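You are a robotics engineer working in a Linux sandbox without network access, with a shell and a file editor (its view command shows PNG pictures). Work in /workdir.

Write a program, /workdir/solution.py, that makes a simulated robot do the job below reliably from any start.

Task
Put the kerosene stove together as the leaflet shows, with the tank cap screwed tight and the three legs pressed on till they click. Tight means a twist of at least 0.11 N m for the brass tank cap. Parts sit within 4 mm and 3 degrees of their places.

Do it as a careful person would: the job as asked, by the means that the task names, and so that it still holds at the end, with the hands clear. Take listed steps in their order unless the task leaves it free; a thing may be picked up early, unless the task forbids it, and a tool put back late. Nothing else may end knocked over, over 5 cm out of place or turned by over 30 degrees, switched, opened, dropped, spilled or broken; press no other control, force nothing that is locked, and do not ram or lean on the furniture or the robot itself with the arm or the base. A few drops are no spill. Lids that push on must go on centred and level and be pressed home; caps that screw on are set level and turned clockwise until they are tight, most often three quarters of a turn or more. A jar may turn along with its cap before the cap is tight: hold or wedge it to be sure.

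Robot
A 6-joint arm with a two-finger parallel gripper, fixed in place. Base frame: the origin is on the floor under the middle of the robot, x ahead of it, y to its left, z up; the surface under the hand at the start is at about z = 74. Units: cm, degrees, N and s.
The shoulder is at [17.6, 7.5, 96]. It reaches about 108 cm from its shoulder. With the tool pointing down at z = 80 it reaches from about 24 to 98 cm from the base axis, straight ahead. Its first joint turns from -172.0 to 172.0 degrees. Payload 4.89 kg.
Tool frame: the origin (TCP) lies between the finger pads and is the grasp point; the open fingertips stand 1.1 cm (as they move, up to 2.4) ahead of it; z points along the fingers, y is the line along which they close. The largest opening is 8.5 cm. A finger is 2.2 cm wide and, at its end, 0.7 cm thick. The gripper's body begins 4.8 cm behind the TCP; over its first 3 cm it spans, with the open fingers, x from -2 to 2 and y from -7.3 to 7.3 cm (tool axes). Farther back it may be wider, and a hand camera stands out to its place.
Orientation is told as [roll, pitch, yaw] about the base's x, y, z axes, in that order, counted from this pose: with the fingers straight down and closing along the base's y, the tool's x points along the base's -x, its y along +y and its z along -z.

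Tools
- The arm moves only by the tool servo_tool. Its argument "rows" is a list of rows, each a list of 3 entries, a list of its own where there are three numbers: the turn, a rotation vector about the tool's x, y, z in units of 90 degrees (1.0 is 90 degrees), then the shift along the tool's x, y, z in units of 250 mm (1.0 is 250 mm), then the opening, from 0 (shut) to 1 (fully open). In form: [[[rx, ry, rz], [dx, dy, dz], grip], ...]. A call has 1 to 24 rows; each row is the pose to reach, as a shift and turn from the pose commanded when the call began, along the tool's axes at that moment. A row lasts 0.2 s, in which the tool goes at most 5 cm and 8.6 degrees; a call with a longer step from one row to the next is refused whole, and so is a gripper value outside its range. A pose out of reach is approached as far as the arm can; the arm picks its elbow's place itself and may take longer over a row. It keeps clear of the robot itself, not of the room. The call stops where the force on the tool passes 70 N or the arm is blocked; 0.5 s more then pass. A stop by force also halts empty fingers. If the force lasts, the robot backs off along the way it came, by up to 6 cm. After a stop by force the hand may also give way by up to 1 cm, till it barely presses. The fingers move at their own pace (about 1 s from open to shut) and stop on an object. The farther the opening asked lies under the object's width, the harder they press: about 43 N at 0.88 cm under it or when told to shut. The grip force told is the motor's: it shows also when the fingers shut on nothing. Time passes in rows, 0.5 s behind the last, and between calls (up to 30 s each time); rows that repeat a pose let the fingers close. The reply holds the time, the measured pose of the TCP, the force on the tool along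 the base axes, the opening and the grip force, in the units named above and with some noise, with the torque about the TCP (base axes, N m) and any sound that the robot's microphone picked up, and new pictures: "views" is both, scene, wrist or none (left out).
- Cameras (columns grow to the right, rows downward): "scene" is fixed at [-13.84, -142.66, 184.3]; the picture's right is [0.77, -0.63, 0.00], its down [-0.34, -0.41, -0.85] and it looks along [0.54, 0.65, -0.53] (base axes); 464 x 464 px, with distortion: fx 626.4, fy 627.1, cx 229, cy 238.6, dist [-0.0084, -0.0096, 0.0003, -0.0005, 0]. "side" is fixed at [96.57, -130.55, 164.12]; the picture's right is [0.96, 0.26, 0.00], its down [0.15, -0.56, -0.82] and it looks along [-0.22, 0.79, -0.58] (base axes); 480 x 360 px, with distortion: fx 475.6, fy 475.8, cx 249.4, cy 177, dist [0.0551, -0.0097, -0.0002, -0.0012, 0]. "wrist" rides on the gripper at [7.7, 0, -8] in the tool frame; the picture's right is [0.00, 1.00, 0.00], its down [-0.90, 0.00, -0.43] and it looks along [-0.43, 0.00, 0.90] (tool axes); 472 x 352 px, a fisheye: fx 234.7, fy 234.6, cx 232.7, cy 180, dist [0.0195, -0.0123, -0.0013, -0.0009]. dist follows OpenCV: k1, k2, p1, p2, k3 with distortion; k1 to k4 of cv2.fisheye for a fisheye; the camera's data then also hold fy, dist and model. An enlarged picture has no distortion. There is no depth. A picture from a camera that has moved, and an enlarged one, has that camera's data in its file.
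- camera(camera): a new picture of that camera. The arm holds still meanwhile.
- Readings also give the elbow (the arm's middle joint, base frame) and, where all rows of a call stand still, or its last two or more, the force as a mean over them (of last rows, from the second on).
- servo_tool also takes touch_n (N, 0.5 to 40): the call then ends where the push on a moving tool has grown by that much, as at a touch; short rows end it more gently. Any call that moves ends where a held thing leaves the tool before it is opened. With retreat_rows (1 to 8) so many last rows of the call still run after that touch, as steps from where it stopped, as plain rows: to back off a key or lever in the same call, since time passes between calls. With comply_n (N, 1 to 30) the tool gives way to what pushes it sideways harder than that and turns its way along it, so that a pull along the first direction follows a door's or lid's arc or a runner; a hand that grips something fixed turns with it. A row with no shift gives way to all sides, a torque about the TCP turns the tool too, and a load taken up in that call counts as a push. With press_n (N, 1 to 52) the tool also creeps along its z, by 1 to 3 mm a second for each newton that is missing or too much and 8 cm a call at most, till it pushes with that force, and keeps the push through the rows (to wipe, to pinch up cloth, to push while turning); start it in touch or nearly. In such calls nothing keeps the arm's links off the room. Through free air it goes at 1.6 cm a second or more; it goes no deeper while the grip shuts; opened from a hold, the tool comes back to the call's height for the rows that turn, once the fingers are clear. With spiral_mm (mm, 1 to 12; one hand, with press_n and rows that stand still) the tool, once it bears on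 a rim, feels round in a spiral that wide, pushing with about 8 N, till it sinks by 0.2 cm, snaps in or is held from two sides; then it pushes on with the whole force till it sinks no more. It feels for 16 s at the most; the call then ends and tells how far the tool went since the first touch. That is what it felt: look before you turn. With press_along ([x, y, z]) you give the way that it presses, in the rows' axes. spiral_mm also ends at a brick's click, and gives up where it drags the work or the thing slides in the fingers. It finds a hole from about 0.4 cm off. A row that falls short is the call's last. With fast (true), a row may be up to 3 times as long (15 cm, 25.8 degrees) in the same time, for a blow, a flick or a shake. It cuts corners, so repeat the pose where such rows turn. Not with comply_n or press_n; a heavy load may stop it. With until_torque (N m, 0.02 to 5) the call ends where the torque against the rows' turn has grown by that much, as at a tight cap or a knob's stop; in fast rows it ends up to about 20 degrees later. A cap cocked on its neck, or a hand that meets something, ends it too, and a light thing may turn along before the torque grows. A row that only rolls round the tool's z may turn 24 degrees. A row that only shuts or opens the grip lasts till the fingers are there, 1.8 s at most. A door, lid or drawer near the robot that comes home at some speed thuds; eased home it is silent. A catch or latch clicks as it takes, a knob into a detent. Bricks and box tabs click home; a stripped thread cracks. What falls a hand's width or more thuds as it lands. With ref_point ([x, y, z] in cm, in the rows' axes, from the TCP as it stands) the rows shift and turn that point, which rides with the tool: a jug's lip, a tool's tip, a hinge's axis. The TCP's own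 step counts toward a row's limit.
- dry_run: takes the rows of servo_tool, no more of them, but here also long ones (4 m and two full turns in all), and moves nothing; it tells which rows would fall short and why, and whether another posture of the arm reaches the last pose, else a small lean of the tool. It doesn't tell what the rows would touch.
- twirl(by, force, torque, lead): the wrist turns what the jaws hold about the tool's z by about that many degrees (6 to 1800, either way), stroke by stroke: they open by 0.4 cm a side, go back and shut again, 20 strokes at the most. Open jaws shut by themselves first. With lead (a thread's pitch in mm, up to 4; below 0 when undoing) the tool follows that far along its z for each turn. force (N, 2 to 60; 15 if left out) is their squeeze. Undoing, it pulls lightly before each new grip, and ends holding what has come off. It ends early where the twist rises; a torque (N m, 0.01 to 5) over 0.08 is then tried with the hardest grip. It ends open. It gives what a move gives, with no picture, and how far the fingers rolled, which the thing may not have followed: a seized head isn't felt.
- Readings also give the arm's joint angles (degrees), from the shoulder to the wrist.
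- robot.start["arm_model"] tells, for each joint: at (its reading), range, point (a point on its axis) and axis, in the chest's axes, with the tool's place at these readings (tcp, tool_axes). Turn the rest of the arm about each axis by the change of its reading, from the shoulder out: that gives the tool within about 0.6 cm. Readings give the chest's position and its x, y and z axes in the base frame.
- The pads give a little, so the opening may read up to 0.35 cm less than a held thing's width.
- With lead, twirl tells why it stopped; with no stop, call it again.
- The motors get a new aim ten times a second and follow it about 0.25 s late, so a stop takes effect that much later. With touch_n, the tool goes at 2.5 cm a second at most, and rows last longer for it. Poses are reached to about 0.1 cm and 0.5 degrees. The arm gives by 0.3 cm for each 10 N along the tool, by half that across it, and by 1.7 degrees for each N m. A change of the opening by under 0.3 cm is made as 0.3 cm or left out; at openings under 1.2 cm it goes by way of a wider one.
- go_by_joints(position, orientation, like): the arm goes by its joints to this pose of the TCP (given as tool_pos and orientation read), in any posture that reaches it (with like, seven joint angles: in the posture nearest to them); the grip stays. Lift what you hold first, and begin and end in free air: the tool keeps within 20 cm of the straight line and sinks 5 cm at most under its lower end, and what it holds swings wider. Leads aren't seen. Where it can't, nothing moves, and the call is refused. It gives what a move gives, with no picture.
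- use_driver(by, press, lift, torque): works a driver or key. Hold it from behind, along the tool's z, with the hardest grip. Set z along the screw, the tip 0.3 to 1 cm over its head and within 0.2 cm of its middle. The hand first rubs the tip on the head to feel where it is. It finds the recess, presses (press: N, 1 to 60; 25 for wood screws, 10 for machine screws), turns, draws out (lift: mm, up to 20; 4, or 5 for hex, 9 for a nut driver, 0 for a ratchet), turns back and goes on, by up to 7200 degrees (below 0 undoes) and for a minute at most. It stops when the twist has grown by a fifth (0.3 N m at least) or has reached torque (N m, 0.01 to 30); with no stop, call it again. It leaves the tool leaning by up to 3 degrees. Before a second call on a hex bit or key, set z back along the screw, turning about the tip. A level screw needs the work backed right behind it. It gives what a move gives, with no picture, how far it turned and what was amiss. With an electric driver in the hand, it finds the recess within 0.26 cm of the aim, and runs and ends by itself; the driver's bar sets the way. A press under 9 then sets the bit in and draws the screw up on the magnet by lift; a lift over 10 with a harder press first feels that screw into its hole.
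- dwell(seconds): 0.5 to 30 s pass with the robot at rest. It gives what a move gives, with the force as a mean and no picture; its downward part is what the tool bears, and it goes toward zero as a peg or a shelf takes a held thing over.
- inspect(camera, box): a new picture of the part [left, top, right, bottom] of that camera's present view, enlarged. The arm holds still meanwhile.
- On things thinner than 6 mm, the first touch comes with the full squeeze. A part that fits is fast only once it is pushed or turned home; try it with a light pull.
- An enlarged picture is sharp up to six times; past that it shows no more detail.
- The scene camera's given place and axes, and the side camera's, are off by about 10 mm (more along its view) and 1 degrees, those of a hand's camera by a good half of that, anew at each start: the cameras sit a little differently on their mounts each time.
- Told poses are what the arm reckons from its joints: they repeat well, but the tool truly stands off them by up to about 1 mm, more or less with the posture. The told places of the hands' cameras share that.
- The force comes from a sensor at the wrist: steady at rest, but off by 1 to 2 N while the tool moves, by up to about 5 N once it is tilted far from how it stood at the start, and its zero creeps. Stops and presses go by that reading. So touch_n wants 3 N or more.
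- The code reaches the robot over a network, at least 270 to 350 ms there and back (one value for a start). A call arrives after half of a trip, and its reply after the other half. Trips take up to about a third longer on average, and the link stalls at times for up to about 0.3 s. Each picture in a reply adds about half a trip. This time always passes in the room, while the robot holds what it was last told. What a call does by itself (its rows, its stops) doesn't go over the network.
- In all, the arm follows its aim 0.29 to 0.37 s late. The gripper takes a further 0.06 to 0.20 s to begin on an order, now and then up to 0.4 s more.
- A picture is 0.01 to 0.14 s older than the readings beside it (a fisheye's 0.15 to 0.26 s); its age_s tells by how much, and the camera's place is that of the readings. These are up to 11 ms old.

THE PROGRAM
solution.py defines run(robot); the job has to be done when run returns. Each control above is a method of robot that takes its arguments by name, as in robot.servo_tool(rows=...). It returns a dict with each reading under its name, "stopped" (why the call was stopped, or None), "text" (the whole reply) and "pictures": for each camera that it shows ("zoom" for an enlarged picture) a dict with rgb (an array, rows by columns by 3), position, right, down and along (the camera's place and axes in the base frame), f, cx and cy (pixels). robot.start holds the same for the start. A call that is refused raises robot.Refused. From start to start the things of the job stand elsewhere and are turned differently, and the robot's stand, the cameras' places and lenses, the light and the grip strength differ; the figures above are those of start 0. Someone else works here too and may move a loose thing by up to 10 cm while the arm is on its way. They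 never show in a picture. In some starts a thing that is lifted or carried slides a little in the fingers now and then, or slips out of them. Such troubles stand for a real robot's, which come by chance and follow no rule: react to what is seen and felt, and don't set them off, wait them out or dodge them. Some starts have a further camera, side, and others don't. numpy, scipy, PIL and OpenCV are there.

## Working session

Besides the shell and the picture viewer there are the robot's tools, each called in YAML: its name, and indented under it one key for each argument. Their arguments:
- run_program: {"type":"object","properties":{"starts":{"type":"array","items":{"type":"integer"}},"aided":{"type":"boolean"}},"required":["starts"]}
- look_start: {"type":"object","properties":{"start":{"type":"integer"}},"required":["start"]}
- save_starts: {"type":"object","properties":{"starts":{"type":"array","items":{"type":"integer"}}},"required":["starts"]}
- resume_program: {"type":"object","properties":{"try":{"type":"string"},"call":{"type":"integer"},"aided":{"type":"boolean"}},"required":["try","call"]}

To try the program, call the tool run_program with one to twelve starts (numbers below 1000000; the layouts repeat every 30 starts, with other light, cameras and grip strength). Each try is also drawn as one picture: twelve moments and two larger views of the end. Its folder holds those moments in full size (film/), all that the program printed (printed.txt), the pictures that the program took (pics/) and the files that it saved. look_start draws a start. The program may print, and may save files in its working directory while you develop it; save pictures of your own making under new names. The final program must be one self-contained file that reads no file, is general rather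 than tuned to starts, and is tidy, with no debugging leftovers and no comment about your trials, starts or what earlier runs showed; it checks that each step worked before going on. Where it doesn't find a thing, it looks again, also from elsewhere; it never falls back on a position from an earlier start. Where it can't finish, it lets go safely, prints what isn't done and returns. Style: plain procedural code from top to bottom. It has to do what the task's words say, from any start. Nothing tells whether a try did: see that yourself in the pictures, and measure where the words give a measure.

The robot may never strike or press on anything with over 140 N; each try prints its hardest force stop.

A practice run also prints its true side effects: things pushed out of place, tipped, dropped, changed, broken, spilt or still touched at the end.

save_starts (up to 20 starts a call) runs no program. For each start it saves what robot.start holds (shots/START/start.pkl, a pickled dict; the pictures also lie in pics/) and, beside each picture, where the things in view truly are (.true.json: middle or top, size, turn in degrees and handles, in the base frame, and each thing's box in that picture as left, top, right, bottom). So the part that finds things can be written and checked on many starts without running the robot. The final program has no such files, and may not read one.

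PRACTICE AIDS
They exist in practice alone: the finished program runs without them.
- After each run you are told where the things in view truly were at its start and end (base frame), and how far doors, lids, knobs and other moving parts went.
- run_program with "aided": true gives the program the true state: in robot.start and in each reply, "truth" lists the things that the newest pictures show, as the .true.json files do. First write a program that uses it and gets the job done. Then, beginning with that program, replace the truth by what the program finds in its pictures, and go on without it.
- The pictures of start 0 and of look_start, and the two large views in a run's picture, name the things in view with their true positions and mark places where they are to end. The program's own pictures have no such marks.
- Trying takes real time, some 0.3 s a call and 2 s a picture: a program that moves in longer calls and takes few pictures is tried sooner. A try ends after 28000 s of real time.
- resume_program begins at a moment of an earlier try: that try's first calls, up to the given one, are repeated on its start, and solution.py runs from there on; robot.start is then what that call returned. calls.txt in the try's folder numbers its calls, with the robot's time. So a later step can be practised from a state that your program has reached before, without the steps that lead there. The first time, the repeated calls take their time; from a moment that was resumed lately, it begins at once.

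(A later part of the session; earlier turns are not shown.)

run_program:
  starts: [0,1,3,5,8,9,12,19]
  aided: true

```text
start 0: the program ran to its end; ended at 472 s after 253 calls; force stops 0; side effects: none; picture: runs/018_start0/film.png
truly, at the start (base frame, cm): stove tank middle [75.0, -5.0, 79.1], turned -90.0 degrees; narrow flame sleeve middle [60.5, -24.9, 77.3], turned -99.0 degrees; wide flame sleeve middle [73.7, -56.8, 78.1], turned 2.0 degrees; heat jacket middle [95.1, -54.8, 78.9], turned 40.0 degrees; flame spreader middle [52.2, -8.7, 75.1], turned -94.0 degrees; stove top ring middle [83.4, 25.6, 74.8], turned -71.0 degrees; pan support middle [83.3, -29.6, 75.6], turned -50.0 degrees; brass tank cap middle [52.5, -0.1, 74.7], turned 138.0 degrees; stove leg middle [63.4, 24.2, 82.6], turned -113.0 degrees; stove leg middle [61.1, 18.8, 82.6], turned -113.0 degrees; stove leg middle [58.8, 13.5, 82.6], turned -113.0 degrees
truly, at the end (base frame, cm): stove tank middle [74.9, -5.1, 79.1], turned -91.0 degrees; narrow flame sleeve middle [74.9, -5.0, 86.7], turned -68.0 degrees; wide flame sleeve middle [75.0, -5.1, 87.5], turned 47.0 degrees; heat jacket middle [74.9, -5.1, 88.3], turned 161.0 degrees; flame spreader middle [74.9, -5.2, 90.5], turned -65.0 degrees; stove top ring middle [75.0, -5.1, 93.0], turned -91.0 degrees; pan support middle [74.9, -5.1, 94.1], turned -1.0 degrees; brass tank cap middle [64.7, -6.7, 81.2], turned -147.0 degrees; stove leg middle [85.7, -5.3, 86.2], turned -102.0 degrees; stove leg middle [69.7, 4.4, 86.2], turned 148.0 degrees; stove leg middle [69.4, -14.3, 86.2], turned -61.0 degrees; stove leaflet middle [104.9, -5.0, 87.3], turned -90.0 degrees
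4 3.89] yaw -113.0 tilt 0 [77.9, 92.3]
       stove leg [69.3, -14.3, 90.8] rel [0.1  0.06 3.84] yaw -61.0 tilt 0 [83.6, 98.0]
touch expect 90.17: t=388.5 p=[69.49, -14.21, 90.22] o=[0.0, 0.1, 58.7] F=[-0.2, 0.7, 0.4] w=1.63 g=42.0 stopped in row 12: the force on the tool changed by as much as was asked; the commanded pose now lie
press12: t=390.4 p=[69.52, -14.23, 90.19] o=[0.1, 0.1, 58.7] F=[-1.9, 1.5, 13.0] w=1.63 g=42.1 None
   heard snap 392.3
press22: t=392.3 p=[69.44, -14.23, 90.08] o=[-0.2, -0.1, 58.7] F=[-4.5, 2.1, 20.8] w=1.63 g=42.5 None
       stove leg [69.4, -14.3, 86.2] rel [ 0.1   0.01 12.78] yaw -61.0 tilt 0 [79.0, 93.4]
pick stove top ring [82.69 18.84 77.2 ] [-6.  0. -0.  0.] clear 7.5
at: t=415.6 p=[82.63, 18.88, 77.13] o=[0.0, 0.2, -5.9] F=[0.2, 0.7, 0.2] w=1.76 g=0.0 None
grip: t=417.5 p=[82.64, 18.88, 77.14] o=[-0.1, 0.2, -6.1] F=[1.0, 1.2, 0.3] w=0.29 g=38.3 None
       stove top ring [83.3, 25.7, 74.8] rel [0.06 6.86 2.33] yaw -70.0 tilt 0 [74.0, 75.7]
lift: t=419.2 p=[82.61, 18.84, 80.12] o=[-0.3, 0.2, -5.9] F=[0.0, 0.5, -2.9] w=0.32 g=38.8 None
       stove top ring [83.3, 25.7, 77.7] rel [0.01 6.91 2.38] yaw -69.0 tilt 1 [76.5, 78.9]
       stove top ring [74.8, -5.1, 95.5] rel [0.08 6.91 2.5 ] yaw -91.0 tilt 0 [94.6, 96.4]
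touch expect 95.50: t=432.9 p=[71.75, -11.29, 95.71] o=[1.5, 0.1, -27.9] F=[0.2, 0.2, -1.9] w=0.29 g=38.5 stopped in row 11: the force on the tool changed by as much as was asked; the commanded pose now lie
       stove top ring [75.0, -5.1, 93.1] rel [-0.03  6.7   9.9 ] yaw -91.0 tilt 0 [92.2, 93.9]
pick pan support [ 83.3 -29.6  76.9] [-5.  0. -0.  0.] clear 7.3
at: t=447.6 p=[83.29, -29.59, 76.93] o=[0.2, 0.0, -5.1] F=[-0.1, 0.9, 0.2] w=4.51 g=0.1 None
grip: t=449.5 p=[83.29, -29.57, 76.96] o=[0.2, 0.0, -5.1] F=[-0.2, 1.6, 0.4] w=2.69 g=42.4 None
       pan support [83.3, -29.6, 75.6] rel [-0.01 -0.03  1.36] yaw -50.0 tilt 0 [74.0, 77.2]
lift: t=451.2 p=[83.3, -29.59, 79.95] o=[0.2, 0.0, -5.1] F=[0.0, 0.4, -2.9] w=2.69 g=42.5 None
       pan support [83.3, -29.6, 78.6] rel [-0.   -0.01  1.35] yaw -50.0 tilt 0 [77.0, 80.2]
       pan support [74.9, -5.1, 96.5] rel [-0.03 -0.02  1.37] yaw -1.0 tilt 0 [94.9, 98.2]
touch expect 95.55: t=464.6 p=[74.9, -5.08, 95.49] o=[0.0, 0.1, 44.0] F=[0.3, 0.4, -1.3] w=2.69 g=42.6 stopped in row 12: the force on the tool changed by as much as was asked; the commanded pose now lie
       pan support [74.9, -5.1, 94.1] rel [-0.02 -0.08  8.38] yaw -1.0 tilt 0 [92.5, 95.7]
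DONE

start 1: the program ran to its end; ended at 520 s after 261 calls; force stops 0; side effects: none; picture: runs/018_start1/film.png
truly, at the start (base frame, cm): stove tank middle [70.0, 0.0, 79.1], turned -90.0 degrees; narrow flame sleeve middle [54.9, -31.5, 77.3], turned -87.0 degrees; wide flame sleeve middle [50.2, -45.7, 78.1], turned 128.0 degrees; heat jacket middle [80.6, -49.4, 78.9], turned 155.0 degrees; flame spreader middle [48.6, -11.5, 75.1], turned -52.0 degrees; stove top ring middle [77.2, 31.3, 74.8], turned -76.0 degrees; pan support middle [79.0, -23.5, 75.6], turned -45.0 degrees; brass tank cap middle [55.2, 46.4, 74.7], turned 81.0 degrees; stove leg middle [52.9, 29.8, 82.6], turned -93.0 degrees; stove leg middle [52.6, 24.0, 82.6], turned -93.0 degrees; stove leg middle [52.2, 18.2, 82.6], turned -93.0 degrees
truly, at the end (base frame, cm): stove tank middle [70.2, -0.4, 79.1], turned -92.0 degrees; narrow flame sleeve middle [70.1, -0.3, 86.7], turned -27.0 degrees; wide flame sleeve middle [70.2, -0.4, 87.5], turned -174.0 degrees; heat jacket middle [70.2, -0.3, 88.3], turned -158.0 degrees; flame spreader middle [70.1, -0.4, 90.5], turned -22.0 degrees; stove top ring middle [70.2, -0.5, 93.0], turned -92.0 degrees; pan support middle [70.2, -0.4, 94.1], turned -2.0 degrees; brass tank cap middle [59.9, -1.9, 81.2], turned 49.0 degrees; stove leg middle [81.0, -0.8, 86.2], turned -103.0 degrees; stove leg middle [65.1, 9.1, 86.2], turned 147.0 degrees; stove leg middle [64.4, -9.6, 86.2], turned -32.0 degrees; stove leaflet middle [100.6, -2.5, 87.3], turned -91.0 degrees
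aw -94.0 tilt 0 [77.9, 92.3]
       stove leg [64.4, -9.7, 90.9] rel [ 0.13 -0.07  3.93] yaw -32.0 tilt 0 [83.7, 98.1]
touch expect 90.15: t=425.2 p=[64.49, -9.38, 90.21] o=[0.0, -0.1, 57.8] F=[0.1, 0.2, 1.0] w=1.67 g=42.5 stopped in row 12: the force on the tool changed by as much as was asked; the commanded pose now lie
press12: t=427.3 p=[64.51, -9.39, 90.18] o=[0.0, -0.1, 57.8] F=[-1.2, 0.9, 11.6] w=1.67 g=42.5 None
   heard snap 429.3
press22: t=429.3 p=[64.5, -9.39, 90.09] o=[0.1, -0.1, 57.8] F=[-4.2, 2.6, 22.8] w=1.67 g=43.1 None
       stove leg [64.4, -9.6, 86.2] rel [ 0.27 -0.02 12.83] yaw -32.0 tilt 0 [79.0, 93.4]
pick stove top ring [75.9  24.62 77.2 ] [-11.   0.  -0.   0.] clear 7.9
at: t=455.0 p=[75.87, 24.61, 77.2] o=[0.0, 0.0, -10.9] F=[0.2, -0.4, 0.2] w=1.84 g=0.0 None
grip: t=457.1 p=[75.86, 24.61, 77.18] o=[-0.1, 0.1, -11.0] F=[0.0, 0.0, -0.3] w=0.36 g=40.2 None
       stove top ring [77.2, 31.3, 74.8] rel [-0.04  6.83  2.37] yaw -76.0 tilt 0 [74.0, 75.7]
lift: t=459.4 p=[75.92, 24.62, 80.15] o=[-0.3, 0.0, -10.9] F=[-0.3, 0.5, -2.0] w=0.36 g=40.4 None
       stove top ring [77.2, 31.3, 77.6] rel [0.01 6.81 2.51] yaw -76.0 tilt 2 [76.3, 79.0]
       stove top ring [70.2, -0.4, 95.5] rel [-0.    6.82  2.62] yaw -92.0 tilt 1 [94.4, 96.6]
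touch expect 95.63: t=475.1 p=[67.11, -6.6, 95.42] o=[1.3, 0.1, -26.9] F=[0.2, 0.1, -1.4] w=0.36 g=40.3 stopped in row 13: the force on the tool changed by as much as was asked; the commanded pose now lie
       stove top ring [70.2, -0.5, 93.1] rel [0.03 6.63 9.63] yaw -92.0 tilt 0 [92.2, 93.9]
pick pan support [ 79.  -23.5  76.9] [ 0.  0. -0.  0.] clear 5.9
at: t=493.1 p=[79.07, -23.55, 76.91] o=[0.1, 0.0, 0.0] F=[-0.7, -0.2, 0.5] w=4.48 g=0.1 None
grip: t=495.1 p=[79.07, -23.54, 76.92] o=[0.1, 0.0, 0.0] F=[-0.9, 1.0, 1.6] w=2.68 g=43.7 None
       pan support [79.1, -23.7, 75.6] rel [-0.03 -0.16  1.32] yaw -45.0 tilt 0 [74.0, 77.2]
lift: t=497.2 p=[79.06, -23.56, 79.87] o=[0.1, 0.0, 0.0] F=[-0.1, 0.5, -2.3] w=2.68 g=43.8 None
       pan support [79.0, -23.7, 78.6] rel [ 0.06 -0.14  1.27] yaw -45.0 tilt 0 [76.9, 80.2]
       pan support [70.2, -0.4, 96.5] rel [ 0.11 -0.12  1.36] yaw -2.0 tilt 0 [94.9, 98.1]
touch expect 95.47: t=511.2 p=[70.18, -0.25, 95.47] o=[0.1, -0.1, 43.1] F=[0.0, -0.1, -2.0] w=2.68 g=44.0 stopped in row 12: the force on the tool changed by as much as was asked; the commanded pose now lie
       pan support [70.2, -0.4, 94.1] rel [ 0.05 -0.15  8.37] yaw -2.0 tilt 0 [92.5, 95.7]
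DONE

start 3: the program ran to its end; ended at 519 s after 257 calls; force stops 0; side effects: none; picture: runs/018_start3/film.png
truly, at the start (base frame, cm): stove tank middle [75.0, 0.0, 79.1], turned -90.0 degrees; narrow flame sleeve middle [66.5, -28.4, 77.3], turned -87.0 degrees; wide flame sleeve middle [55.4, -45.2, 78.1], turned 29.0 degrees; heat jacket middle [83.6, -47.3, 78.9], turned 173.0 degrees; flame spreader middle [47.0, -13.7, 75.1], turned 148.0 degrees; stove top ring middle [84.3, 32.1, 74.8], turned -83.0 degrees; pan support middle [83.2, -25.5, 75.6], turned 100.0 degrees; brass tank cap middle [61.2, 41.6, 74.7], turned -48.0 degrees; stove leg middle [52.0, 28.2, 82.6], turned -73.0 degrees; stove leg middle [53.7, 22.6, 82.6], turned -73.0 degrees; stove leg middle [55.4, 17.1, 82.6], turned -73.0 degrees; peg board middle [53.7, 22.6, 75.4], turned -73.0 degrees
truly, at the end (base frame, cm): stove tank middle [75.1, -0.9, 79.1], turned -95.0 degrees; narrow flame sleeve middle [75.0, -0.9, 86.7], turned -57.0 degrees; wide flame sleeve middle [75.0, -0.9, 87.5], turned 90.0 degrees; heat jacket middle [75.1, -1.0, 88.3], turned -127.0 degrees; flame spreader middle [75.0, -1.0, 90.5], turned 178.0 degrees; stove top ring middle [75.2, -1.0, 93.0], turned -95.0 degrees; pan support middle [75.1, -0.8, 94.1], turned 175.0 degrees; brass tank cap middle [64.7, -1.8, 81.2], turned -82.0 degrees; stove leg middle [85.9, -1.8, 86.2], turned -107.0 degrees; stove leg middle [70.5, 8.9, 86.2], turned -94.0 degrees; stove leg middle [68.9, -9.8, 86.2], turned -36.0 degrees; stove leaflet middle [106.0, -1.5, 87.3], turned -88.0 degrees
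aw -36.0 tilt 0 [83.6, 98.0]
touch expect 90.16: t=426.8 p=[68.94, -9.81, 90.17] o=[0.0, 0.2, 54.8] F=[0.6, 0.1, 0.8] w=1.68 g=57.9 stopped in row 11: the force on the tool changed by as much as was asked; the commanded pose now lie
press12: t=428.9 p=[69.0, -9.82, 90.16] o=[0.0, 0.2, 54.8] F=[-0.6, 0.5, 11.3] w=1.68 g=58.2 None
press22: t=430.9 p=[68.99, -9.82, 90.14] o=[-0.2, 0.1, 54.8] F=[-1.1, 0.5, 21.4] w=1.68 g=58.0 None
   heard snap 432.9
press32: t=432.9 p=[68.98, -9.8, 90.05] o=[-0.2, 0.2, 54.9] F=[-3.1, 1.8, 32.5] w=1.68 g=58.1 None
       stove leg [68.9, -9.7, 86.2] rel [-0.11  0.1  12.3 ] yaw -36.0 tilt 0 [79.0, 93.4]
pick stove top ring [80.7  37.87 77.2 ] [32.  0. -0.  0.] clear 9
at: t=457.3 p=[80.67, 37.96, 77.32] o=[0.1, 0.1, 31.9] F=[0.5, 0.2, 0.6] w=1.76 g=0.1 None
grip: t=459.4 p=[80.67, 37.96, 77.31] o=[0.2, 0.0, 32.0] F=[0.4, 0.2, 0.7] w=0.32 g=54.2 None
       stove top ring [84.2, 32.0, 74.8] rel [ 0.16 -6.93  2.49] yaw -83.0 tilt 0 [74.0, 75.7]
lift: t=461.3 p=[80.72, 37.96, 80.31] o=[0.4, 0.0, 31.9] F=[0.9, -0.7, -2.2] w=0.36 g=54.5 None
       stove top ring [84.2, 32.0, 77.6] rel [ 0.2  -6.92  2.66] yaw -84.0 tilt 2 [76.2, 79.0]
       stove top ring [75.2, -0.7, 94.7] rel [ 0.09 -6.7   3.51] yaw -96.0 tilt 5 [92.3, 97.0]
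touch expect 96.58: t=476.6 p=[72.75, 5.5, 96.62] o=[-1.3, 0.1, 20.9] F=[-0.6, -0.3, -2.1] w=0.2 g=52.8 stopped in row 12: the force on the tool changed by as much as was asked; the commanded pose now lie
       stove top ring [75.2, -1.0, 93.1] rel [-0.01 -6.67 10.82] yaw -95.0 tilt 0 [92.2, 93.9]
pick pan support [ 83.2 -25.5  76.9] [-35.   0.  -0.   0.] clear 4.7
at: t=492.9 p=[83.3, -25.47, 76.85] o=[0.0, 0.1, -34.9] F=[0.4, -0.6, 1.0] w=4.52 g=0.0 None
grip: t=494.9 p=[83.28, -25.48, 76.88] o=[0.0, 0.1, -34.9] F=[-0.5, -1.4, 1.2] w=2.68 g=58.4 None
       pan support [83.2, -25.4, 75.6] rel [0.11 0.02 1.28] yaw 100.0 tilt 0 [74.0, 77.2]
lift: t=496.9 p=[83.27, -25.48, 79.89] o=[0.0, 0.1, -34.9] F=[0.8, -0.1, -2.2] w=2.68 g=58.7 None
       pan support [83.2, -25.4, 78.6] rel [0.1  0.03 1.29] yaw 100.0 tilt 0 [77.0, 80.2]
       pan support [75.2, -0.9, 96.0] rel [0.06 0.02 1.84] yaw 175.0 tilt 0 [94.4, 97.6]
touch expect 95.99: t=510.8 p=[75.17, -0.84, 95.95] o=[-0.1, -0.2, 39.9] F=[0.3, 0.0, -1.6] w=2.68 g=59.1 stopped in row 12: the force on the tool changed by as much as was asked; the commanded pose now lie
       pan support [75.1, -0.8, 94.1] rel [0.01 0.01 8.84] yaw 175.0 tilt 0 [92.5, 95.7]
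DONE

start 5: the program ran to its end; ended at 532 s after 267 calls; force stops 0; side effects: none; picture: runs/018_start5/film.png
truly, at the start (base frame, cm): stove tank middle [75.0, 0.0, 79.1], turned -90.0 degrees; narrow flame sleeve middle [64.8, -29.0, 77.3], turned -92.0 degrees; wide flame sleeve middle [57.3, -43.3, 78.1], turned 81.0 degrees; heat jacket middle [99.6, -48.2, 78.9], turned -32.0 degrees; flame spreader middle [63.6, -18.3, 75.1], turned -92.0 degrees; stove top ring middle [83.7, 33.5, 74.8], turned -68.0 degrees; pan support middle [84.0, -23.5, 75.6], turned -45.0 degrees; brass tank cap middle [63.2, 41.2, 74.7], turned 81.0 degrees; stove leg middle [62.4, 28.7, 82.6], turned -125.0 degrees; stove leg middle [59.1, 24.0, 82.6], turned -125.0 degrees; stove leg middle [55.8, 19.2, 82.6], turned -125.0 degrees; peg board middle [59.1, 24.0, 75.4], turned -125.0 degrees
truly, at the end (base frame, cm): stove tank middle [75.0, -0.1, 79.1], turned -90.0 degrees; narrow flame sleeve middle [75.0, -0.2, 86.7], turned -47.0 degrees; wide flame sleeve middle [75.0, -0.1, 87.5], turned 126.0 degrees; heat jacket middle [75.0, -0.1, 88.3], turned 83.0 degrees; flame spreader middle [75.0, -0.2, 90.5], turned -62.0 degrees; stove top ring middle [75.0, -0.1, 93.0], turned -90.0 degrees; pan support middle [75.0, -0.1, 94.1], turned 0.0 degrees; brass tank cap middle [64.8, -1.8, 81.2], turned 39.0 degrees; stove leg middle [85.8, -0.2, 86.2], turned -100.0 degrees; stove leg middle [69.7, 9.3, 86.2], turned 150.0 degrees; stove leg middle [69.5, -9.4, 86.2], turned -59.0 degrees; stove leaflet middle [105.7, -0.2, 87.3], turned -91.0 degrees
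  heard snap 423.1
press22: t=423.1 p=[69.55, -9.43, 90.1] o=[0.0, 0.2, 60.0] F=[-3.9, 1.4, 21.5] w=1.67 g=55.1 None
       stove leg [69.5, -9.4, 86.2] rel [-0.04  0.04 12.85] yaw -59.0 tilt 0 [79.0, 93.4]
pick stove top ring [83.34 26.71 77.2 ] [-3.  0. -0.  0.] clear 9
at: t=448.7 p=[83.37, 26.71, 77.19] o=[0.2, 0.0, -2.9] F=[-0.1, -0.1, 0.0] w=1.79 g=0.0 None
grip: t=450.6 p=[83.37, 26.71, 77.17] o=[0.2, 0.0, -2.9] F=[-0.1, 0.1, -0.1] w=0.0 g=45.0 None
   CHANGED 450.6 stove top ring [83.7, 33.5, 74.8] -> [88.4, 37.7, 74.8] 0 tcp [83.37 26.71 77.17]
       stove top ring [88.4, 37.7, 74.8] rel [-4.47 11.22  2.41] yaw -68.0 tilt 0 [74.0, 75.7]
pick stove top ring [88.04 30.91 77.2 ] [-3.  0. -0.  0.] clear 9
at: t=468.3 p=[88.02, 30.9, 77.18] o=[0.1, 0.2, -3.2] F=[-0.5, 0.9, -0.1] w=1.75 g=0.0 None
grip: t=470.3 p=[88.01, 30.89, 77.2] o=[-0.1, 0.2, -3.4] F=[-0.1, 0.6, -0.1] w=0.3 g=51.8 None
       stove top ring [88.4, 37.8, 74.8] rel [0.01 6.93 2.39] yaw -68.0 tilt 0 [74.0, 75.7]
lift: t=472.3 p=[88.05, 30.92, 80.22] o=[-0.2, 0.2, -3.2] F=[0.2, 0.5, -3.5] w=0.34 g=51.8 None
       stove top ring [88.4, 37.8, 77.7] rel [0.03 6.9  2.5 ] yaw -68.0 tilt 1 [76.7, 78.8]
       stove top ring [75.0, -0.1, 95.6] rel [0.06 6.95 2.53] yaw -90.0 tilt 0 [94.6, 96.6]
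touch expect 95.51: t=488.6 p=[72.05, -6.45, 95.58] o=[1.3, 0.0, -25.2] F=[0.7, 0.3, -1.7] w=0.34 g=51.9 stopped in row 12: the force on the tool changed by as much as was asked; the commanded pose now lie
       stove top ring [75.0, -0.1, 93.1] rel [-0.01  6.79  9.84] yaw -90.0 tilt 0 [92.2, 93.9]
pick pan support [ 84.  -23.5  76.9] [-0.  0. -0.  0.] clear 6.4
at: t=505.1 p=[84.0, -23.46, 76.94] o=[0.0, 0.1, -0.2] F=[0.9, 0.3, 0.0] w=4.48 g=0.0 None
grip: t=507.2 p=[84.0, -23.46, 76.96] o=[0.0, 0.1, -0.3] F=[0.7, 0.5, 0.1] w=2.7 g=56.2 None
       pan support [84.0, -23.5, 75.6] rel [-0.   -0.04  1.36] yaw -45.0 tilt 0 [74.0, 77.2]
lift: t=509.3 p=[84.0, -23.47, 79.96] o=[0.0, 0.1, -0.2] F=[0.3, 0.7, -3.5] w=2.7 g=55.6 None
       pan support [84.0, -23.5, 78.6] rel [-0.   -0.03  1.36] yaw -45.0 tilt 0 [77.0, 80.2]
       pan support [75.0, -0.1, 96.6] rel [-0.05 -0.04  1.37] yaw 0.0 tilt 0 [95.0, 98.3]
touch expect 95.46: t=523.7 p=[74.99, -0.11, 95.45] o=[-0.1, 0.0, 44.9] F=[0.4, 0.3, -1.8] w=2.7 g=55.8 stopped in row 12: the force on the tool changed by as much as was asked; the commanded pose now lie
       pan support [75.0, -0.1, 94.1] rel [-0.09 -0.09  8.37] yaw 0.0 tilt 0 [92.5, 95.7]
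DONE

start 8: the program ran to its end; ended at 515 s after 266 calls; force stops 0; side effects: none; picture: runs/018_start8/film.png
truly, at the start (base frame, cm): stove tank middle [70.0, -5.0, 79.1], turned -90.0 degrees; narrow flame sleeve middle [59.2, -26.5, 77.3], turned -87.0 degrees; wide flame sleeve middle [66.4, -50.6, 78.1], turned 68.0 degrees; heat jacket middle [88.4, -52.9, 78.9], turned 144.0 degrees; flame spreader middle [41.4, -21.3, 75.1], turned 81.0 degrees; stove top ring middle [76.1, 25.2, 74.8], turned -87.0 degrees; pan support middle [79.0, -28.5, 75.6], turned -45.0 degrees; brass tank cap middle [37.7, 14.2, 74.7], turned 97.0 degrees; stove leg middle [59.5, 28.3, 82.6], turned -90.0 degrees; stove leg middle [59.5, 22.5, 82.6], turned -90.0 degrees; stove leg middle [59.5, 16.7, 82.6], turned -90.0 degrees
truly, at the end (base frame, cm): stove tank middle [70.0, -5.1, 79.1], turned -91.0 degrees; narrow flame sleeve middle [70.1, -5.1, 86.7], turned -42.0 degrees; wide flame sleeve middle [70.1, -5.1, 87.5], turned 111.0 degrees; heat jacket middle [69.9, -5.1, 88.3], turned -94.0 degrees; flame spreader middle [70.0, -5.1, 90.5], turned 125.0 degrees; stove top ring middle [70.1, -5.1, 93.0], turned -91.0 degrees; pan support middle [70.0, -5.1, 94.1], turned -1.0 degrees; brass tank cap middle [59.8, -6.8, 81.2], turned 88.0 degrees; stove leg middle [80.8, -5.2, 86.2], turned -101.0 degrees; stove leg middle [64.7, 4.3, 86.2], turned 148.0 degrees; stove leg middle [64.5, -14.4, 86.2], turned -31.0 degrees; stove leaflet middle [101.0, -5.0, 87.3], turned -90.0 degrees
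2.0 None
       stove leg [64.5, -14.4, 86.2] rel [-0.16 -0.03 12.38] yaw -31.0 tilt 0 [79.0, 93.4]
pick stove top ring [72.91 31.2  77.2 ] [28.  0. -0.  0.] clear 9
at: t=434.5 p=[72.96, 31.2, 78.13] o=[-0.1, 0.1, 28.0] F=[0.8, 0.2, 2.0] w=1.8 g=0.1 stopped in row 10: the force on the tool changed by as much as was asked; the commanded pose now lie
grip: t=436.3 p=[72.96, 31.2, 78.13] o=[-0.1, 0.1, 28.0] F=[0.5, -0.1, 1.0] w=0.0 g=41.2 None
   CHANGED 436.3 stove top ring [76.1, 25.2, 74.8] -> [80.8, 32.0, 74.8] 0 tcp [72.96 31.2  78.13]
       stove top ring [80.8, 32.0, 74.8] rel [-7.3  -2.97  3.32] yaw -88.0 tilt 0 [74.0, 75.7]
pick stove top ring [77.71 38.06 77.2 ] [27.  0. -0.  0.] clear 9
at: t=452.5 p=[77.76, 38.03, 77.22] o=[-0.1, 0.0, 26.9] F=[0.6, -0.2, 1.0] w=1.76 g=0.2 None
grip: t=454.5 p=[77.76, 38.02, 77.21] o=[0.0, 0.0, 27.0] F=[0.7, -0.2, 1.3] w=0.35 g=49.2 None
       stove top ring [80.8, 31.8, 74.8] rel [ 0.12 -6.92  2.41] yaw -88.0 tilt 0 [74.0, 75.7]
lift: t=456.4 p=[77.69, 38.05, 80.13] o=[0.2, 0.0, 26.9] F=[0.9, -0.1, -1.9] w=0.35 g=48.9 None
       stove top ring [80.8, 31.8, 77.6] rel [ 0.05 -6.99  2.51] yaw -88.0 tilt 1 [76.5, 78.8]
       stove top ring [69.9, -5.0, 95.6] rel [ 0.08 -6.86  2.48] yaw -91.0 tilt 1 [94.5, 96.6]
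touch expect 95.52: t=471.8 p=[67.3, 1.31, 95.57] o=[-1.4, 0.1, 24.0] F=[0.9, -0.2, -1.1] w=0.35 g=48.8 stopped in row 12: the force on the tool changed by as much as was asked; the commanded pose now lie
       stove top ring [70.1, -5.1, 93.0] rel [-0.01 -6.68  9.93] yaw -91.0 tilt 0 [92.2, 93.9]
pick pan support [ 79.  -28.5  76.9] [ 0.  0. -0.  0.] clear 6.3
at: t=488.1 p=[79.04, -28.51, 76.88] o=[0.0, 0.2, -0.1] F=[0.8, -0.6, 1.1] w=4.51 g=0.0 None
grip: t=490.1 p=[79.02, -28.5, 76.88] o=[0.0, 0.1, 0.0] F=[0.3, -0.5, 1.5] w=2.68 g=52.9 None
       pan support [79.0, -28.5, 75.6] rel [0.02 0.   1.28] yaw -45.0 tilt 0 [74.0, 77.2]
lift: t=492.1 p=[78.97, -28.51, 79.89] o=[0.0, 0.2, -0.1] F=[0.3, -0.1, -2.1] w=2.68 g=52.9 None
       pan support [79.0, -28.5, 78.6] rel [-0.03  0.01  1.29] yaw -45.0 tilt 0 [77.0, 80.3]
       pan support [70.0, -5.2, 96.6] rel [ 0.03 -0.03  1.26] yaw -1.0 tilt 0 [95.0, 98.2]
touch expect 95.39: t=506.1 p=[69.97, -5.05, 95.37] o=[0.0, 0.0, 44.1] F=[0.4, -0.5, -1.2] w=2.68 g=52.4 stopped in row 12: the force on the tool changed by as much as was asked; the commanded pose now lie
       pan support [70.0, -5.1, 94.1] rel [ 0.02 -0.05  8.25] yaw -1.0 tilt 0 [92.5, 95.7]
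DONE

start 9: the program ran to its end; ended at 490 s after 260 calls; force stops 0; side effects: none; picture: runs/018_start9/film.png
truly, at the start (base frame, cm): stove tank middle [70.0, -5.0, 79.1], turned -90.0 degrees; narrow flame sleeve middle [60.3, -34.3, 77.3], turned -89.0 degrees; wide flame sleeve middle [46.6, -35.9, 78.1], turned 3.0 degrees; heat jacket middle [76.2, -51.4, 78.9], turned -97.0 degrees; flame spreader middle [51.6, -16.5, 75.1], turned -99.0 degrees; stove top ring middle [80.4, 26.1, 74.8], turned -76.0 degrees; pan support middle [79.0, -28.5, 75.6], turned -45.0 degrees; brass tank cap middle [50.3, 24.6, 74.7], turned -105.0 degrees; stove leg middle [58.6, 27.2, 82.6], turned -88.0 degrees; stove leg middle [58.8, 21.4, 82.6], turned -88.0 degrees; stove leg middle [59.0, 15.6, 82.6], turned -88.0 degrees; peg board middle [58.8, 21.4, 75.4], turned -88.0 degrees
truly, at the end (base frame, cm): stove tank middle [70.1, -5.9, 79.1], turned -95.0 degrees; narrow flame sleeve middle [70.1, -5.8, 86.7], turned -45.0 degrees; wide flame sleeve middle [70.1, -5.9, 87.5], turned 47.0 degrees; heat jacket middle [70.1, -5.9, 88.3], turned -51.0 degrees; flame spreader middle [70.1, -5.8, 90.5], turned -70.0 degrees; stove top ring middle [70.1, -6.0, 93.1], turned -94.0 degrees; pan support middle [70.1, -5.9, 94.1], turned -5.0 degrees; brass tank cap middle [59.7, -6.8, 81.2], turned -170.0 degrees; stove leg middle [80.8, -6.8, 86.2], turned -105.0 degrees; stove leg middle [65.5, 3.9, 86.2], turned 145.0 degrees; stove leg middle [63.9, -14.8, 86.2], turned -35.0 degrees; stove leaflet middle [101.0, -9.6, 87.3], turned -90.0 degrees
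 -35.0 tilt 0 [83.6, 98.0]
touch expect 90.68: t=399.8 p=[63.96, -14.68, 90.73] o=[0.1, 0.3, 54.9] F=[-0.1, 0.0, 0.4] w=1.68 g=57.8 stopped in row 11: the force on the tool changed by as much as was asked; the commanded pose now lie
press12: t=401.8 p=[63.99, -14.71, 90.71] o=[0.1, 0.3, 54.9] F=[-0.9, 0.5, 11.3] w=1.71 g=58.5 None
press22: t=403.8 p=[63.99, -14.72, 90.7] o=[0.1, 0.3, 54.9] F=[-1.5, 0.8, 19.9] w=1.71 g=58.1 None
   heard snap 405.8
press32: t=405.8 p=[63.93, -14.75, 90.6] o=[0.0, 0.0, 54.8] F=[-6.4, 0.5, 29.4] w=1.71 g=58.2 None
       stove leg [63.9, -14.8, 86.2] rel [ 0.05 -0.01 12.49] yaw -35.0 tilt 0 [79.0, 93.4]
pick stove top ring [79.1  19.42 77.2 ] [-11.   0.  -0.   0.] clear 9
at: t=430.4 p=[79.05, 19.45, 77.22] o=[0.2, 0.1, -10.7] F=[0.3, 0.1, 0.2] w=1.88 g=0.1 None
grip: t=432.6 p=[79.04, 19.45, 77.21] o=[0.1, 0.1, -10.9] F=[0.4, -0.1, -0.2] w=0.32 g=54.3 None
       stove top ring [80.3, 26.2, 74.8] rel [0.03 6.86 2.42] yaw -75.0 tilt 0 [74.0, 75.7]
lift: t=434.6 p=[79.04, 19.45, 80.2] o=[-0.1, 0.1, -10.7] F=[0.1, 0.1, -2.9] w=0.32 g=54.6 None
       stove top ring [80.2, 26.2, 77.7] rel [0.11 6.85 2.49] yaw -75.0 tilt 1 [76.6, 78.8]
       stove top ring [70.1, -5.8, 95.6] rel [0.09 6.91 2.48] yaw -94.0 tilt 1 [94.6, 96.6]
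touch expect 95.51: t=449.4 p=[66.6, -12.04, 95.59] o=[1.6, -0.1, -30.5] F=[0.2, 0.7, -1.9] w=0.32 g=54.6 stopped in row 11: the force on the tool changed by as much as was asked; the commanded pose now lie
       stove top ring [70.1, -6.0, 93.1] rel [0.06 6.71 9.84] yaw -94.0 tilt 0 [92.2, 93.9]
pick pan support [ 79.  -28.5  76.9] [ 0.  0. -0.  0.] clear 5.5
at: t=464.9 p=[79.01, -28.46, 76.92] o=[0.1, 0.0, -0.2] F=[-0.2, 0.2, 0.1] w=4.52 g=0.0 None
grip: t=467.0 p=[79.03, -28.45, 76.84] o=[0.1, 0.0, -0.2] F=[0.1, -0.2, 0.3] w=2.67 g=59.3 None
       pan support [79.0, -28.5, 75.6] rel [ 0.03 -0.05  1.24] yaw -45.0 tilt 0 [74.0, 77.2]
lift: t=468.9 p=[78.96, -28.45, 79.88] o=[0.2, 0.1, -0.2] F=[0.1, 0.4, -2.3] w=2.64 g=59.0 None
       pan support [78.9, -28.5, 78.6] rel [ 0.06 -0.05  1.28] yaw -45.0 tilt 0 [77.0, 80.3]
       pan support [70.1, -5.8, 96.6] rel [-0.    0.02  1.23] yaw -5.0 tilt 0 [95.0, 98.2]
touch expect 95.38: t=482.2 p=[70.1, -5.9, 95.38] o=[-0.1, 0.1, 40.2] F=[0.3, -0.1, -2.1] w=2.64 g=59.3 stopped in row 11: the force on the tool changed by as much as was asked; the commanded pose now lie
       pan support [70.1, -5.9, 94.1] rel [-0.01  0.01  8.27] yaw -5.0 tilt 0 [92.5, 95.7]
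DONE

start 12: the program ran to its end; ended at 505 s after 264 calls; force stops 0; side effects: none; picture: runs/018_start12/film.png
truly, at the start (base frame, cm): stove tank middle [65.0, 5.0, 79.1], turned -90.0 degrees; narrow flame sleeve middle [54.2, -28.6, 77.3], turned -91.0 degrees; wide flame sleeve middle [43.0, -31.5, 78.1], turned 174.0 degrees; heat jacket middle [71.8, -43.0, 78.9], turned -106.0 degrees; flame spreader middle [38.4, -2.6, 75.1], turned -41.0 degrees; stove top ring middle [75.0, 36.8, 74.8], turned -71.0 degrees; pan support middle [73.8, -19.4, 75.6], turned -37.0 degrees; brass tank cap middle [36.1, 41.0, 74.7], turned -155.0 degrees; stove leg middle [44.3, 33.8, 82.6], turned -58.0 degrees; stove leg middle [47.4, 28.9, 82.6], turned -58.0 degrees; stove leg middle [50.5, 24.0, 82.6], turned -58.0 degrees; peg board middle [47.4, 28.9, 75.4], turned -58.0 degrees
truly, at the end (base frame, cm): stove tank middle [65.1, 4.6, 79.1], turned -93.0 degrees; narrow flame sleeve middle [65.1, 4.6, 86.7], turned -77.0 degrees; wide flame sleeve middle [65.1, 4.5, 87.5], turned -141.0 degrees; heat jacket middle [65.0, 4.6, 88.3], turned -61.0 degrees; flame spreader middle [65.1, 4.5, 90.5], turned -26.0 degrees; stove top ring middle [65.2, 4.6, 93.0], turned -93.0 degrees; pan support middle [65.1, 4.6, 94.1], turned -3.0 degrees; brass tank cap middle [54.8, 3.3, 81.2], turned 171.0 degrees; stove leg middle [75.9, 4.1, 86.2], turned 18.0 degrees; stove leg middle [60.1, 14.2, 86.2], turned -92.0 degrees; stove leg middle [59.3, -4.5, 86.2], turned -3.0 degrees; stove leaflet middle [95.6, 5.8, 87.3], turned -91.0 degrees
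.09 13.37] yaw -3.0 tilt 0 [79.0, 93.4]
pick stove top ring [74.29 30.04 77.2 ] [-6.  0. -0.  0.] clear 9
at: t=430.8 p=[74.33, 30.01, 77.21] o=[0.1, 0.0, -6.0] F=[0.7, -1.1, -0.3] w=1.84 g=0.1 None
grip: t=432.4 p=[74.33, 30.01, 77.21] o=[0.0, 0.0, -6.2] F=[0.6, -0.6, -0.4] w=0.36 g=52.7 None
       stove top ring [75.0, 36.9, 74.8] rel [0.08 6.92 2.41] yaw -71.0 tilt 0 [74.0, 75.7]
lift: t=434.3 p=[74.33, 29.97, 80.14] o=[-0.2, 0.1, -6.1] F=[0.3, -1.2, -3.4] w=0.36 g=52.7 None
       stove top ring [75.0, 36.9, 77.7] rel [0.07 6.97 2.42] yaw -71.0 tilt 1 [76.7, 78.8]
       stove top ring [65.1, 4.5, 95.5] rel [-0.04  6.93  2.58] yaw -91.0 tilt 0 [94.6, 96.3]
touch expect 95.53: t=448.1 p=[61.79, -1.58, 96.47] o=[1.6, 0.2, -28.2] F=[0.4, -1.2, -2.8] w=0.28 g=51.9 stopped in row 7: the force on the tool changed by as much as was asked; the commanded pose now lies
       stove top ring [65.1, 4.6, 95.6] rel [-0.01  6.89  2.65] yaw -91.0 tilt 0 [94.8, 96.5]
touch expect 95.58: t=454.6 p=[61.79, -1.57, 96.41] o=[1.6, 0.2, -28.3] F=[0.3, -1.1, -3.0] w=0.28 g=52.0 stopped in row 8: the force on the tool changed by as much as was asked; the commanded pose now lies
       stove top ring [65.1, 4.6, 95.6] rel [-0.03  6.94  2.61] yaw -91.0 tilt 0 [94.6, 96.6]
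touch expect 95.63: t=461.1 p=[61.77, -1.59, 96.36] o=[1.6, 0.2, -28.3] F=[1.0, -1.0, -4.1] w=0.28 g=51.8 stopped in row 8: the force on the tool changed by as much as was asked; the commanded pose now lies
       stove top ring [65.2, 4.6, 93.1] rel [-0.1   6.7  12.37] yaw -93.0 tilt 0 [92.2, 93.9]
pick pan support [ 73.8 -19.4  76.9] [ 8.  0. -0.  0.] clear 6.5
at: t=479.8 p=[73.76, -19.37, 76.94] o=[0.1, 0.1, 8.0] F=[0.4, -1.0, -0.2] w=4.48 g=0.1 None
grip: t=481.8 p=[73.76, -19.36, 76.95] o=[0.1, 0.1, 8.0] F=[0.8, -0.5, 0.2] w=2.68 g=56.7 None
       pan support [73.8, -19.3, 75.6] rel [-0.05  0.05  1.35] yaw -37.0 tilt 0 [74.0, 77.2]
lift: t=483.7 p=[73.79, -19.38, 79.88] o=[0.1, 0.1, 8.0] F=[0.1, -0.9, -3.3] w=2.68 g=56.8 None
       pan support [73.8, -19.4, 78.6] rel [-0.01 -0.02  1.28] yaw -37.0 tilt 0 [77.0, 80.2]
       pan support [65.1, 4.6, 96.5] rel [-0.03  0.03  1.33] yaw -3.0 tilt 0 [94.9, 98.2]
touch expect 95.48: t=497.3 p=[65.11, 4.57, 95.42] o=[-0.2, -0.1, 41.9] F=[0.2, -1.0, -2.4] w=2.64 g=56.5 stopped in row 11: the force on the tool changed by as much as was asked; the commanded pose now lie
       pan support [65.1, 4.6, 94.1] rel [-0.01  0.01  8.36] yaw -3.0 tilt 0 [92.5, 95.7]
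DONE

start 19: the program ran to its end; ended at 496 s after 262 calls; force stops 0; side effects: none; picture: runs/018_start19/film.png
truly, at the start (base frame, cm): stove tank middle [65.9, -5.7, 79.1], turned -87.0 degrees; narrow flame sleeve middle [52.5, -34.2, 77.3], turned 75.0 degrees; wide flame sleeve middle [46.2, -59.5, 78.1], turned 116.0 degrees; heat jacket middle [71.7, -60.4, 78.9], turned 92.0 degrees; flame spreader middle [43.7, -13.7, 75.1], turned -37.0 degrees; stove top ring middle [82.7, 29.3, 74.8], turned 6.0 degrees; pan support middle [72.4, -34.8, 75.6], turned -33.0 degrees; brass tank cap middle [52.9, 37.8, 74.7], turned -71.0 degrees; stove leg middle [46.6, 14.3, 82.6], turned -112.0 degrees; stove leg middle [44.4, 8.9, 82.6], turned -112.0 degrees; stove leg middle [42.3, 3.5, 82.6], turned -112.0 degrees; peg board middle [44.4, 8.9, 75.4], turned -112.0 degrees
truly, at the end (base frame, cm): stove tank middle [66.0, -5.9, 79.1], turned -89.0 degrees; narrow flame sleeve middle [66.0, -5.9, 86.7], turned 117.0 degrees; wide flame sleeve middle [66.1, -5.9, 87.5], turned -170.0 degrees; heat jacket middle [66.1, -5.9, 88.3], turned 153.0 degrees; flame spreader middle [66.0, -5.9, 90.5], turned -7.0 degrees; stove top ring middle [66.0, -5.9, 93.0], turned 31.0 degrees; pan support middle [66.1, -6.0, 94.1], turned 91.0 degrees; brass tank cap middle [55.8, -7.9, 81.2], turned -101.0 degrees; stove leg middle [76.8, -5.6, 86.2], turned -99.0 degrees; stove leg middle [60.3, 3.3, 86.2], turned 145.0 degrees; stove leg middle [60.8, -15.4, 86.2], turned -58.0 degrees; stove leaflet middle [96.4, -10.3, 87.3], turned -90.0 degrees
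t 0 [83.6, 98.0]
touch expect 90.19: t=400.4 p=[60.82, -15.33, 90.25] o=[0.1, 0.1, 60.8] F=[0.7, -0.3, 0.3] w=1.66 g=55.6 stopped in row 11: the force on the tool changed by as much as was asked; the commanded pose now lie
press12: t=402.4 p=[60.86, -15.36, 90.23] o=[0.1, 0.1, 60.8] F=[-0.5, 0.0, 11.3] w=1.66 g=56.8 None
press22: t=404.4 p=[60.84, -15.38, 90.22] o=[0.0, 0.0, 60.8] F=[-0.5, 1.1, 20.7] w=1.66 g=55.6 None
   heard snap 406.5
press32: t=406.5 p=[60.82, -15.35, 90.11] o=[-0.1, 0.0, 60.8] F=[-4.2, 3.8, 30.7] w=1.66 g=56.1 None
       stove leg [60.8, -15.4, 86.2] rel [ 0.05 -0.08 12.48] yaw -58.0 tilt 0 [79.0, 93.4]
pick stove top ring [82.58 36.1  77.2 ] [ 1.  0. -0.  0.] clear 9
at: t=431.1 p=[82.52, 36.1, 77.24] o=[0.0, -0.1, 1.0] F=[0.2, -0.3, -0.1] w=1.76 g=0.0 None
grip: t=433.1 p=[82.52, 36.09, 77.25] o=[0.1, -0.1, 0.9] F=[-0.3, -0.7, 0.2] w=0.35 g=53.5 None
       stove top ring [82.7, 29.2, 74.8] rel [-0.07 -6.9   2.44] yaw 7.0 tilt 0 [74.0, 75.7]
lift: t=435.2 p=[82.5, 36.1, 80.13] o=[0.2, -0.1, 1.0] F=[0.5, -0.2, -2.6] w=0.38 g=52.7 None
       stove top ring [82.7, 29.2, 77.6] rel [-0.08 -6.91  2.51] yaw 7.0 tilt 1 [76.5, 78.8]
       stove top ring [66.0, -5.9, 95.6] rel [-0.06 -6.94  2.54] yaw 31.0 tilt 0 [94.6, 96.5]
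touch expect 95.52: t=450.8 p=[62.99, 0.4, 95.55] o=[-1.4, -0.1, 25.0] F=[0.5, -0.3, -1.3] w=0.38 g=53.4 stopped in row 12: the force on the tool changed by as much as was asked; the commanded pose now lie
       stove top ring [66.0, -5.9, 93.1] rel [-0.05 -6.75  9.78] yaw 31.0 tilt 0 [92.2, 93.9]
pick pan support [ 72.4 -34.8  76.9] [-78.   0.  -0.   0.] clear 6.1
at: t=468.3 p=[72.43, -34.83, 76.94] o=[0.1, -0.1, -78.0] F=[-0.1, -0.2, 0.8] w=4.51 g=0.0 None
grip: t=470.3 p=[72.42, -34.83, 76.97] o=[0.1, -0.1, -78.0] F=[-0.1, -0.3, 1.0] w=2.69 g=56.7 None
       pan support [72.5, -34.8, 75.6] rel [0.02 0.08 1.37] yaw -33.0 tilt 0 [74.0, 77.2]
lift: t=472.3 p=[72.49, -34.84, 79.9] o=[0.1, -0.1, -78.0] F=[0.2, -0.1, -2.2] w=2.69 g=56.1 None
       pan support [72.5, -34.9, 78.5] rel [-0.06 -0.01  1.4 ] yaw -33.0 tilt 0 [76.9, 80.1]
       pan support [65.9, -5.9, 96.6] rel [0.04 0.04 1.36] yaw 91.0 tilt 0 [95.0, 98.2]
touch expect 95.50: t=487.4 p=[66.04, -5.95, 95.45] o=[0.1, -0.1, 46.0] F=[-0.1, -0.1, -1.6] w=2.69 g=56.6 stopped in row 12: the force on the tool changed by as much as was asked; the commanded pose now lie
       pan support [66.1, -6.0, 94.1] rel [ 0.   -0.11  8.41] yaw 91.0 tilt 0 [92.5, 95.7]
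DONE
```

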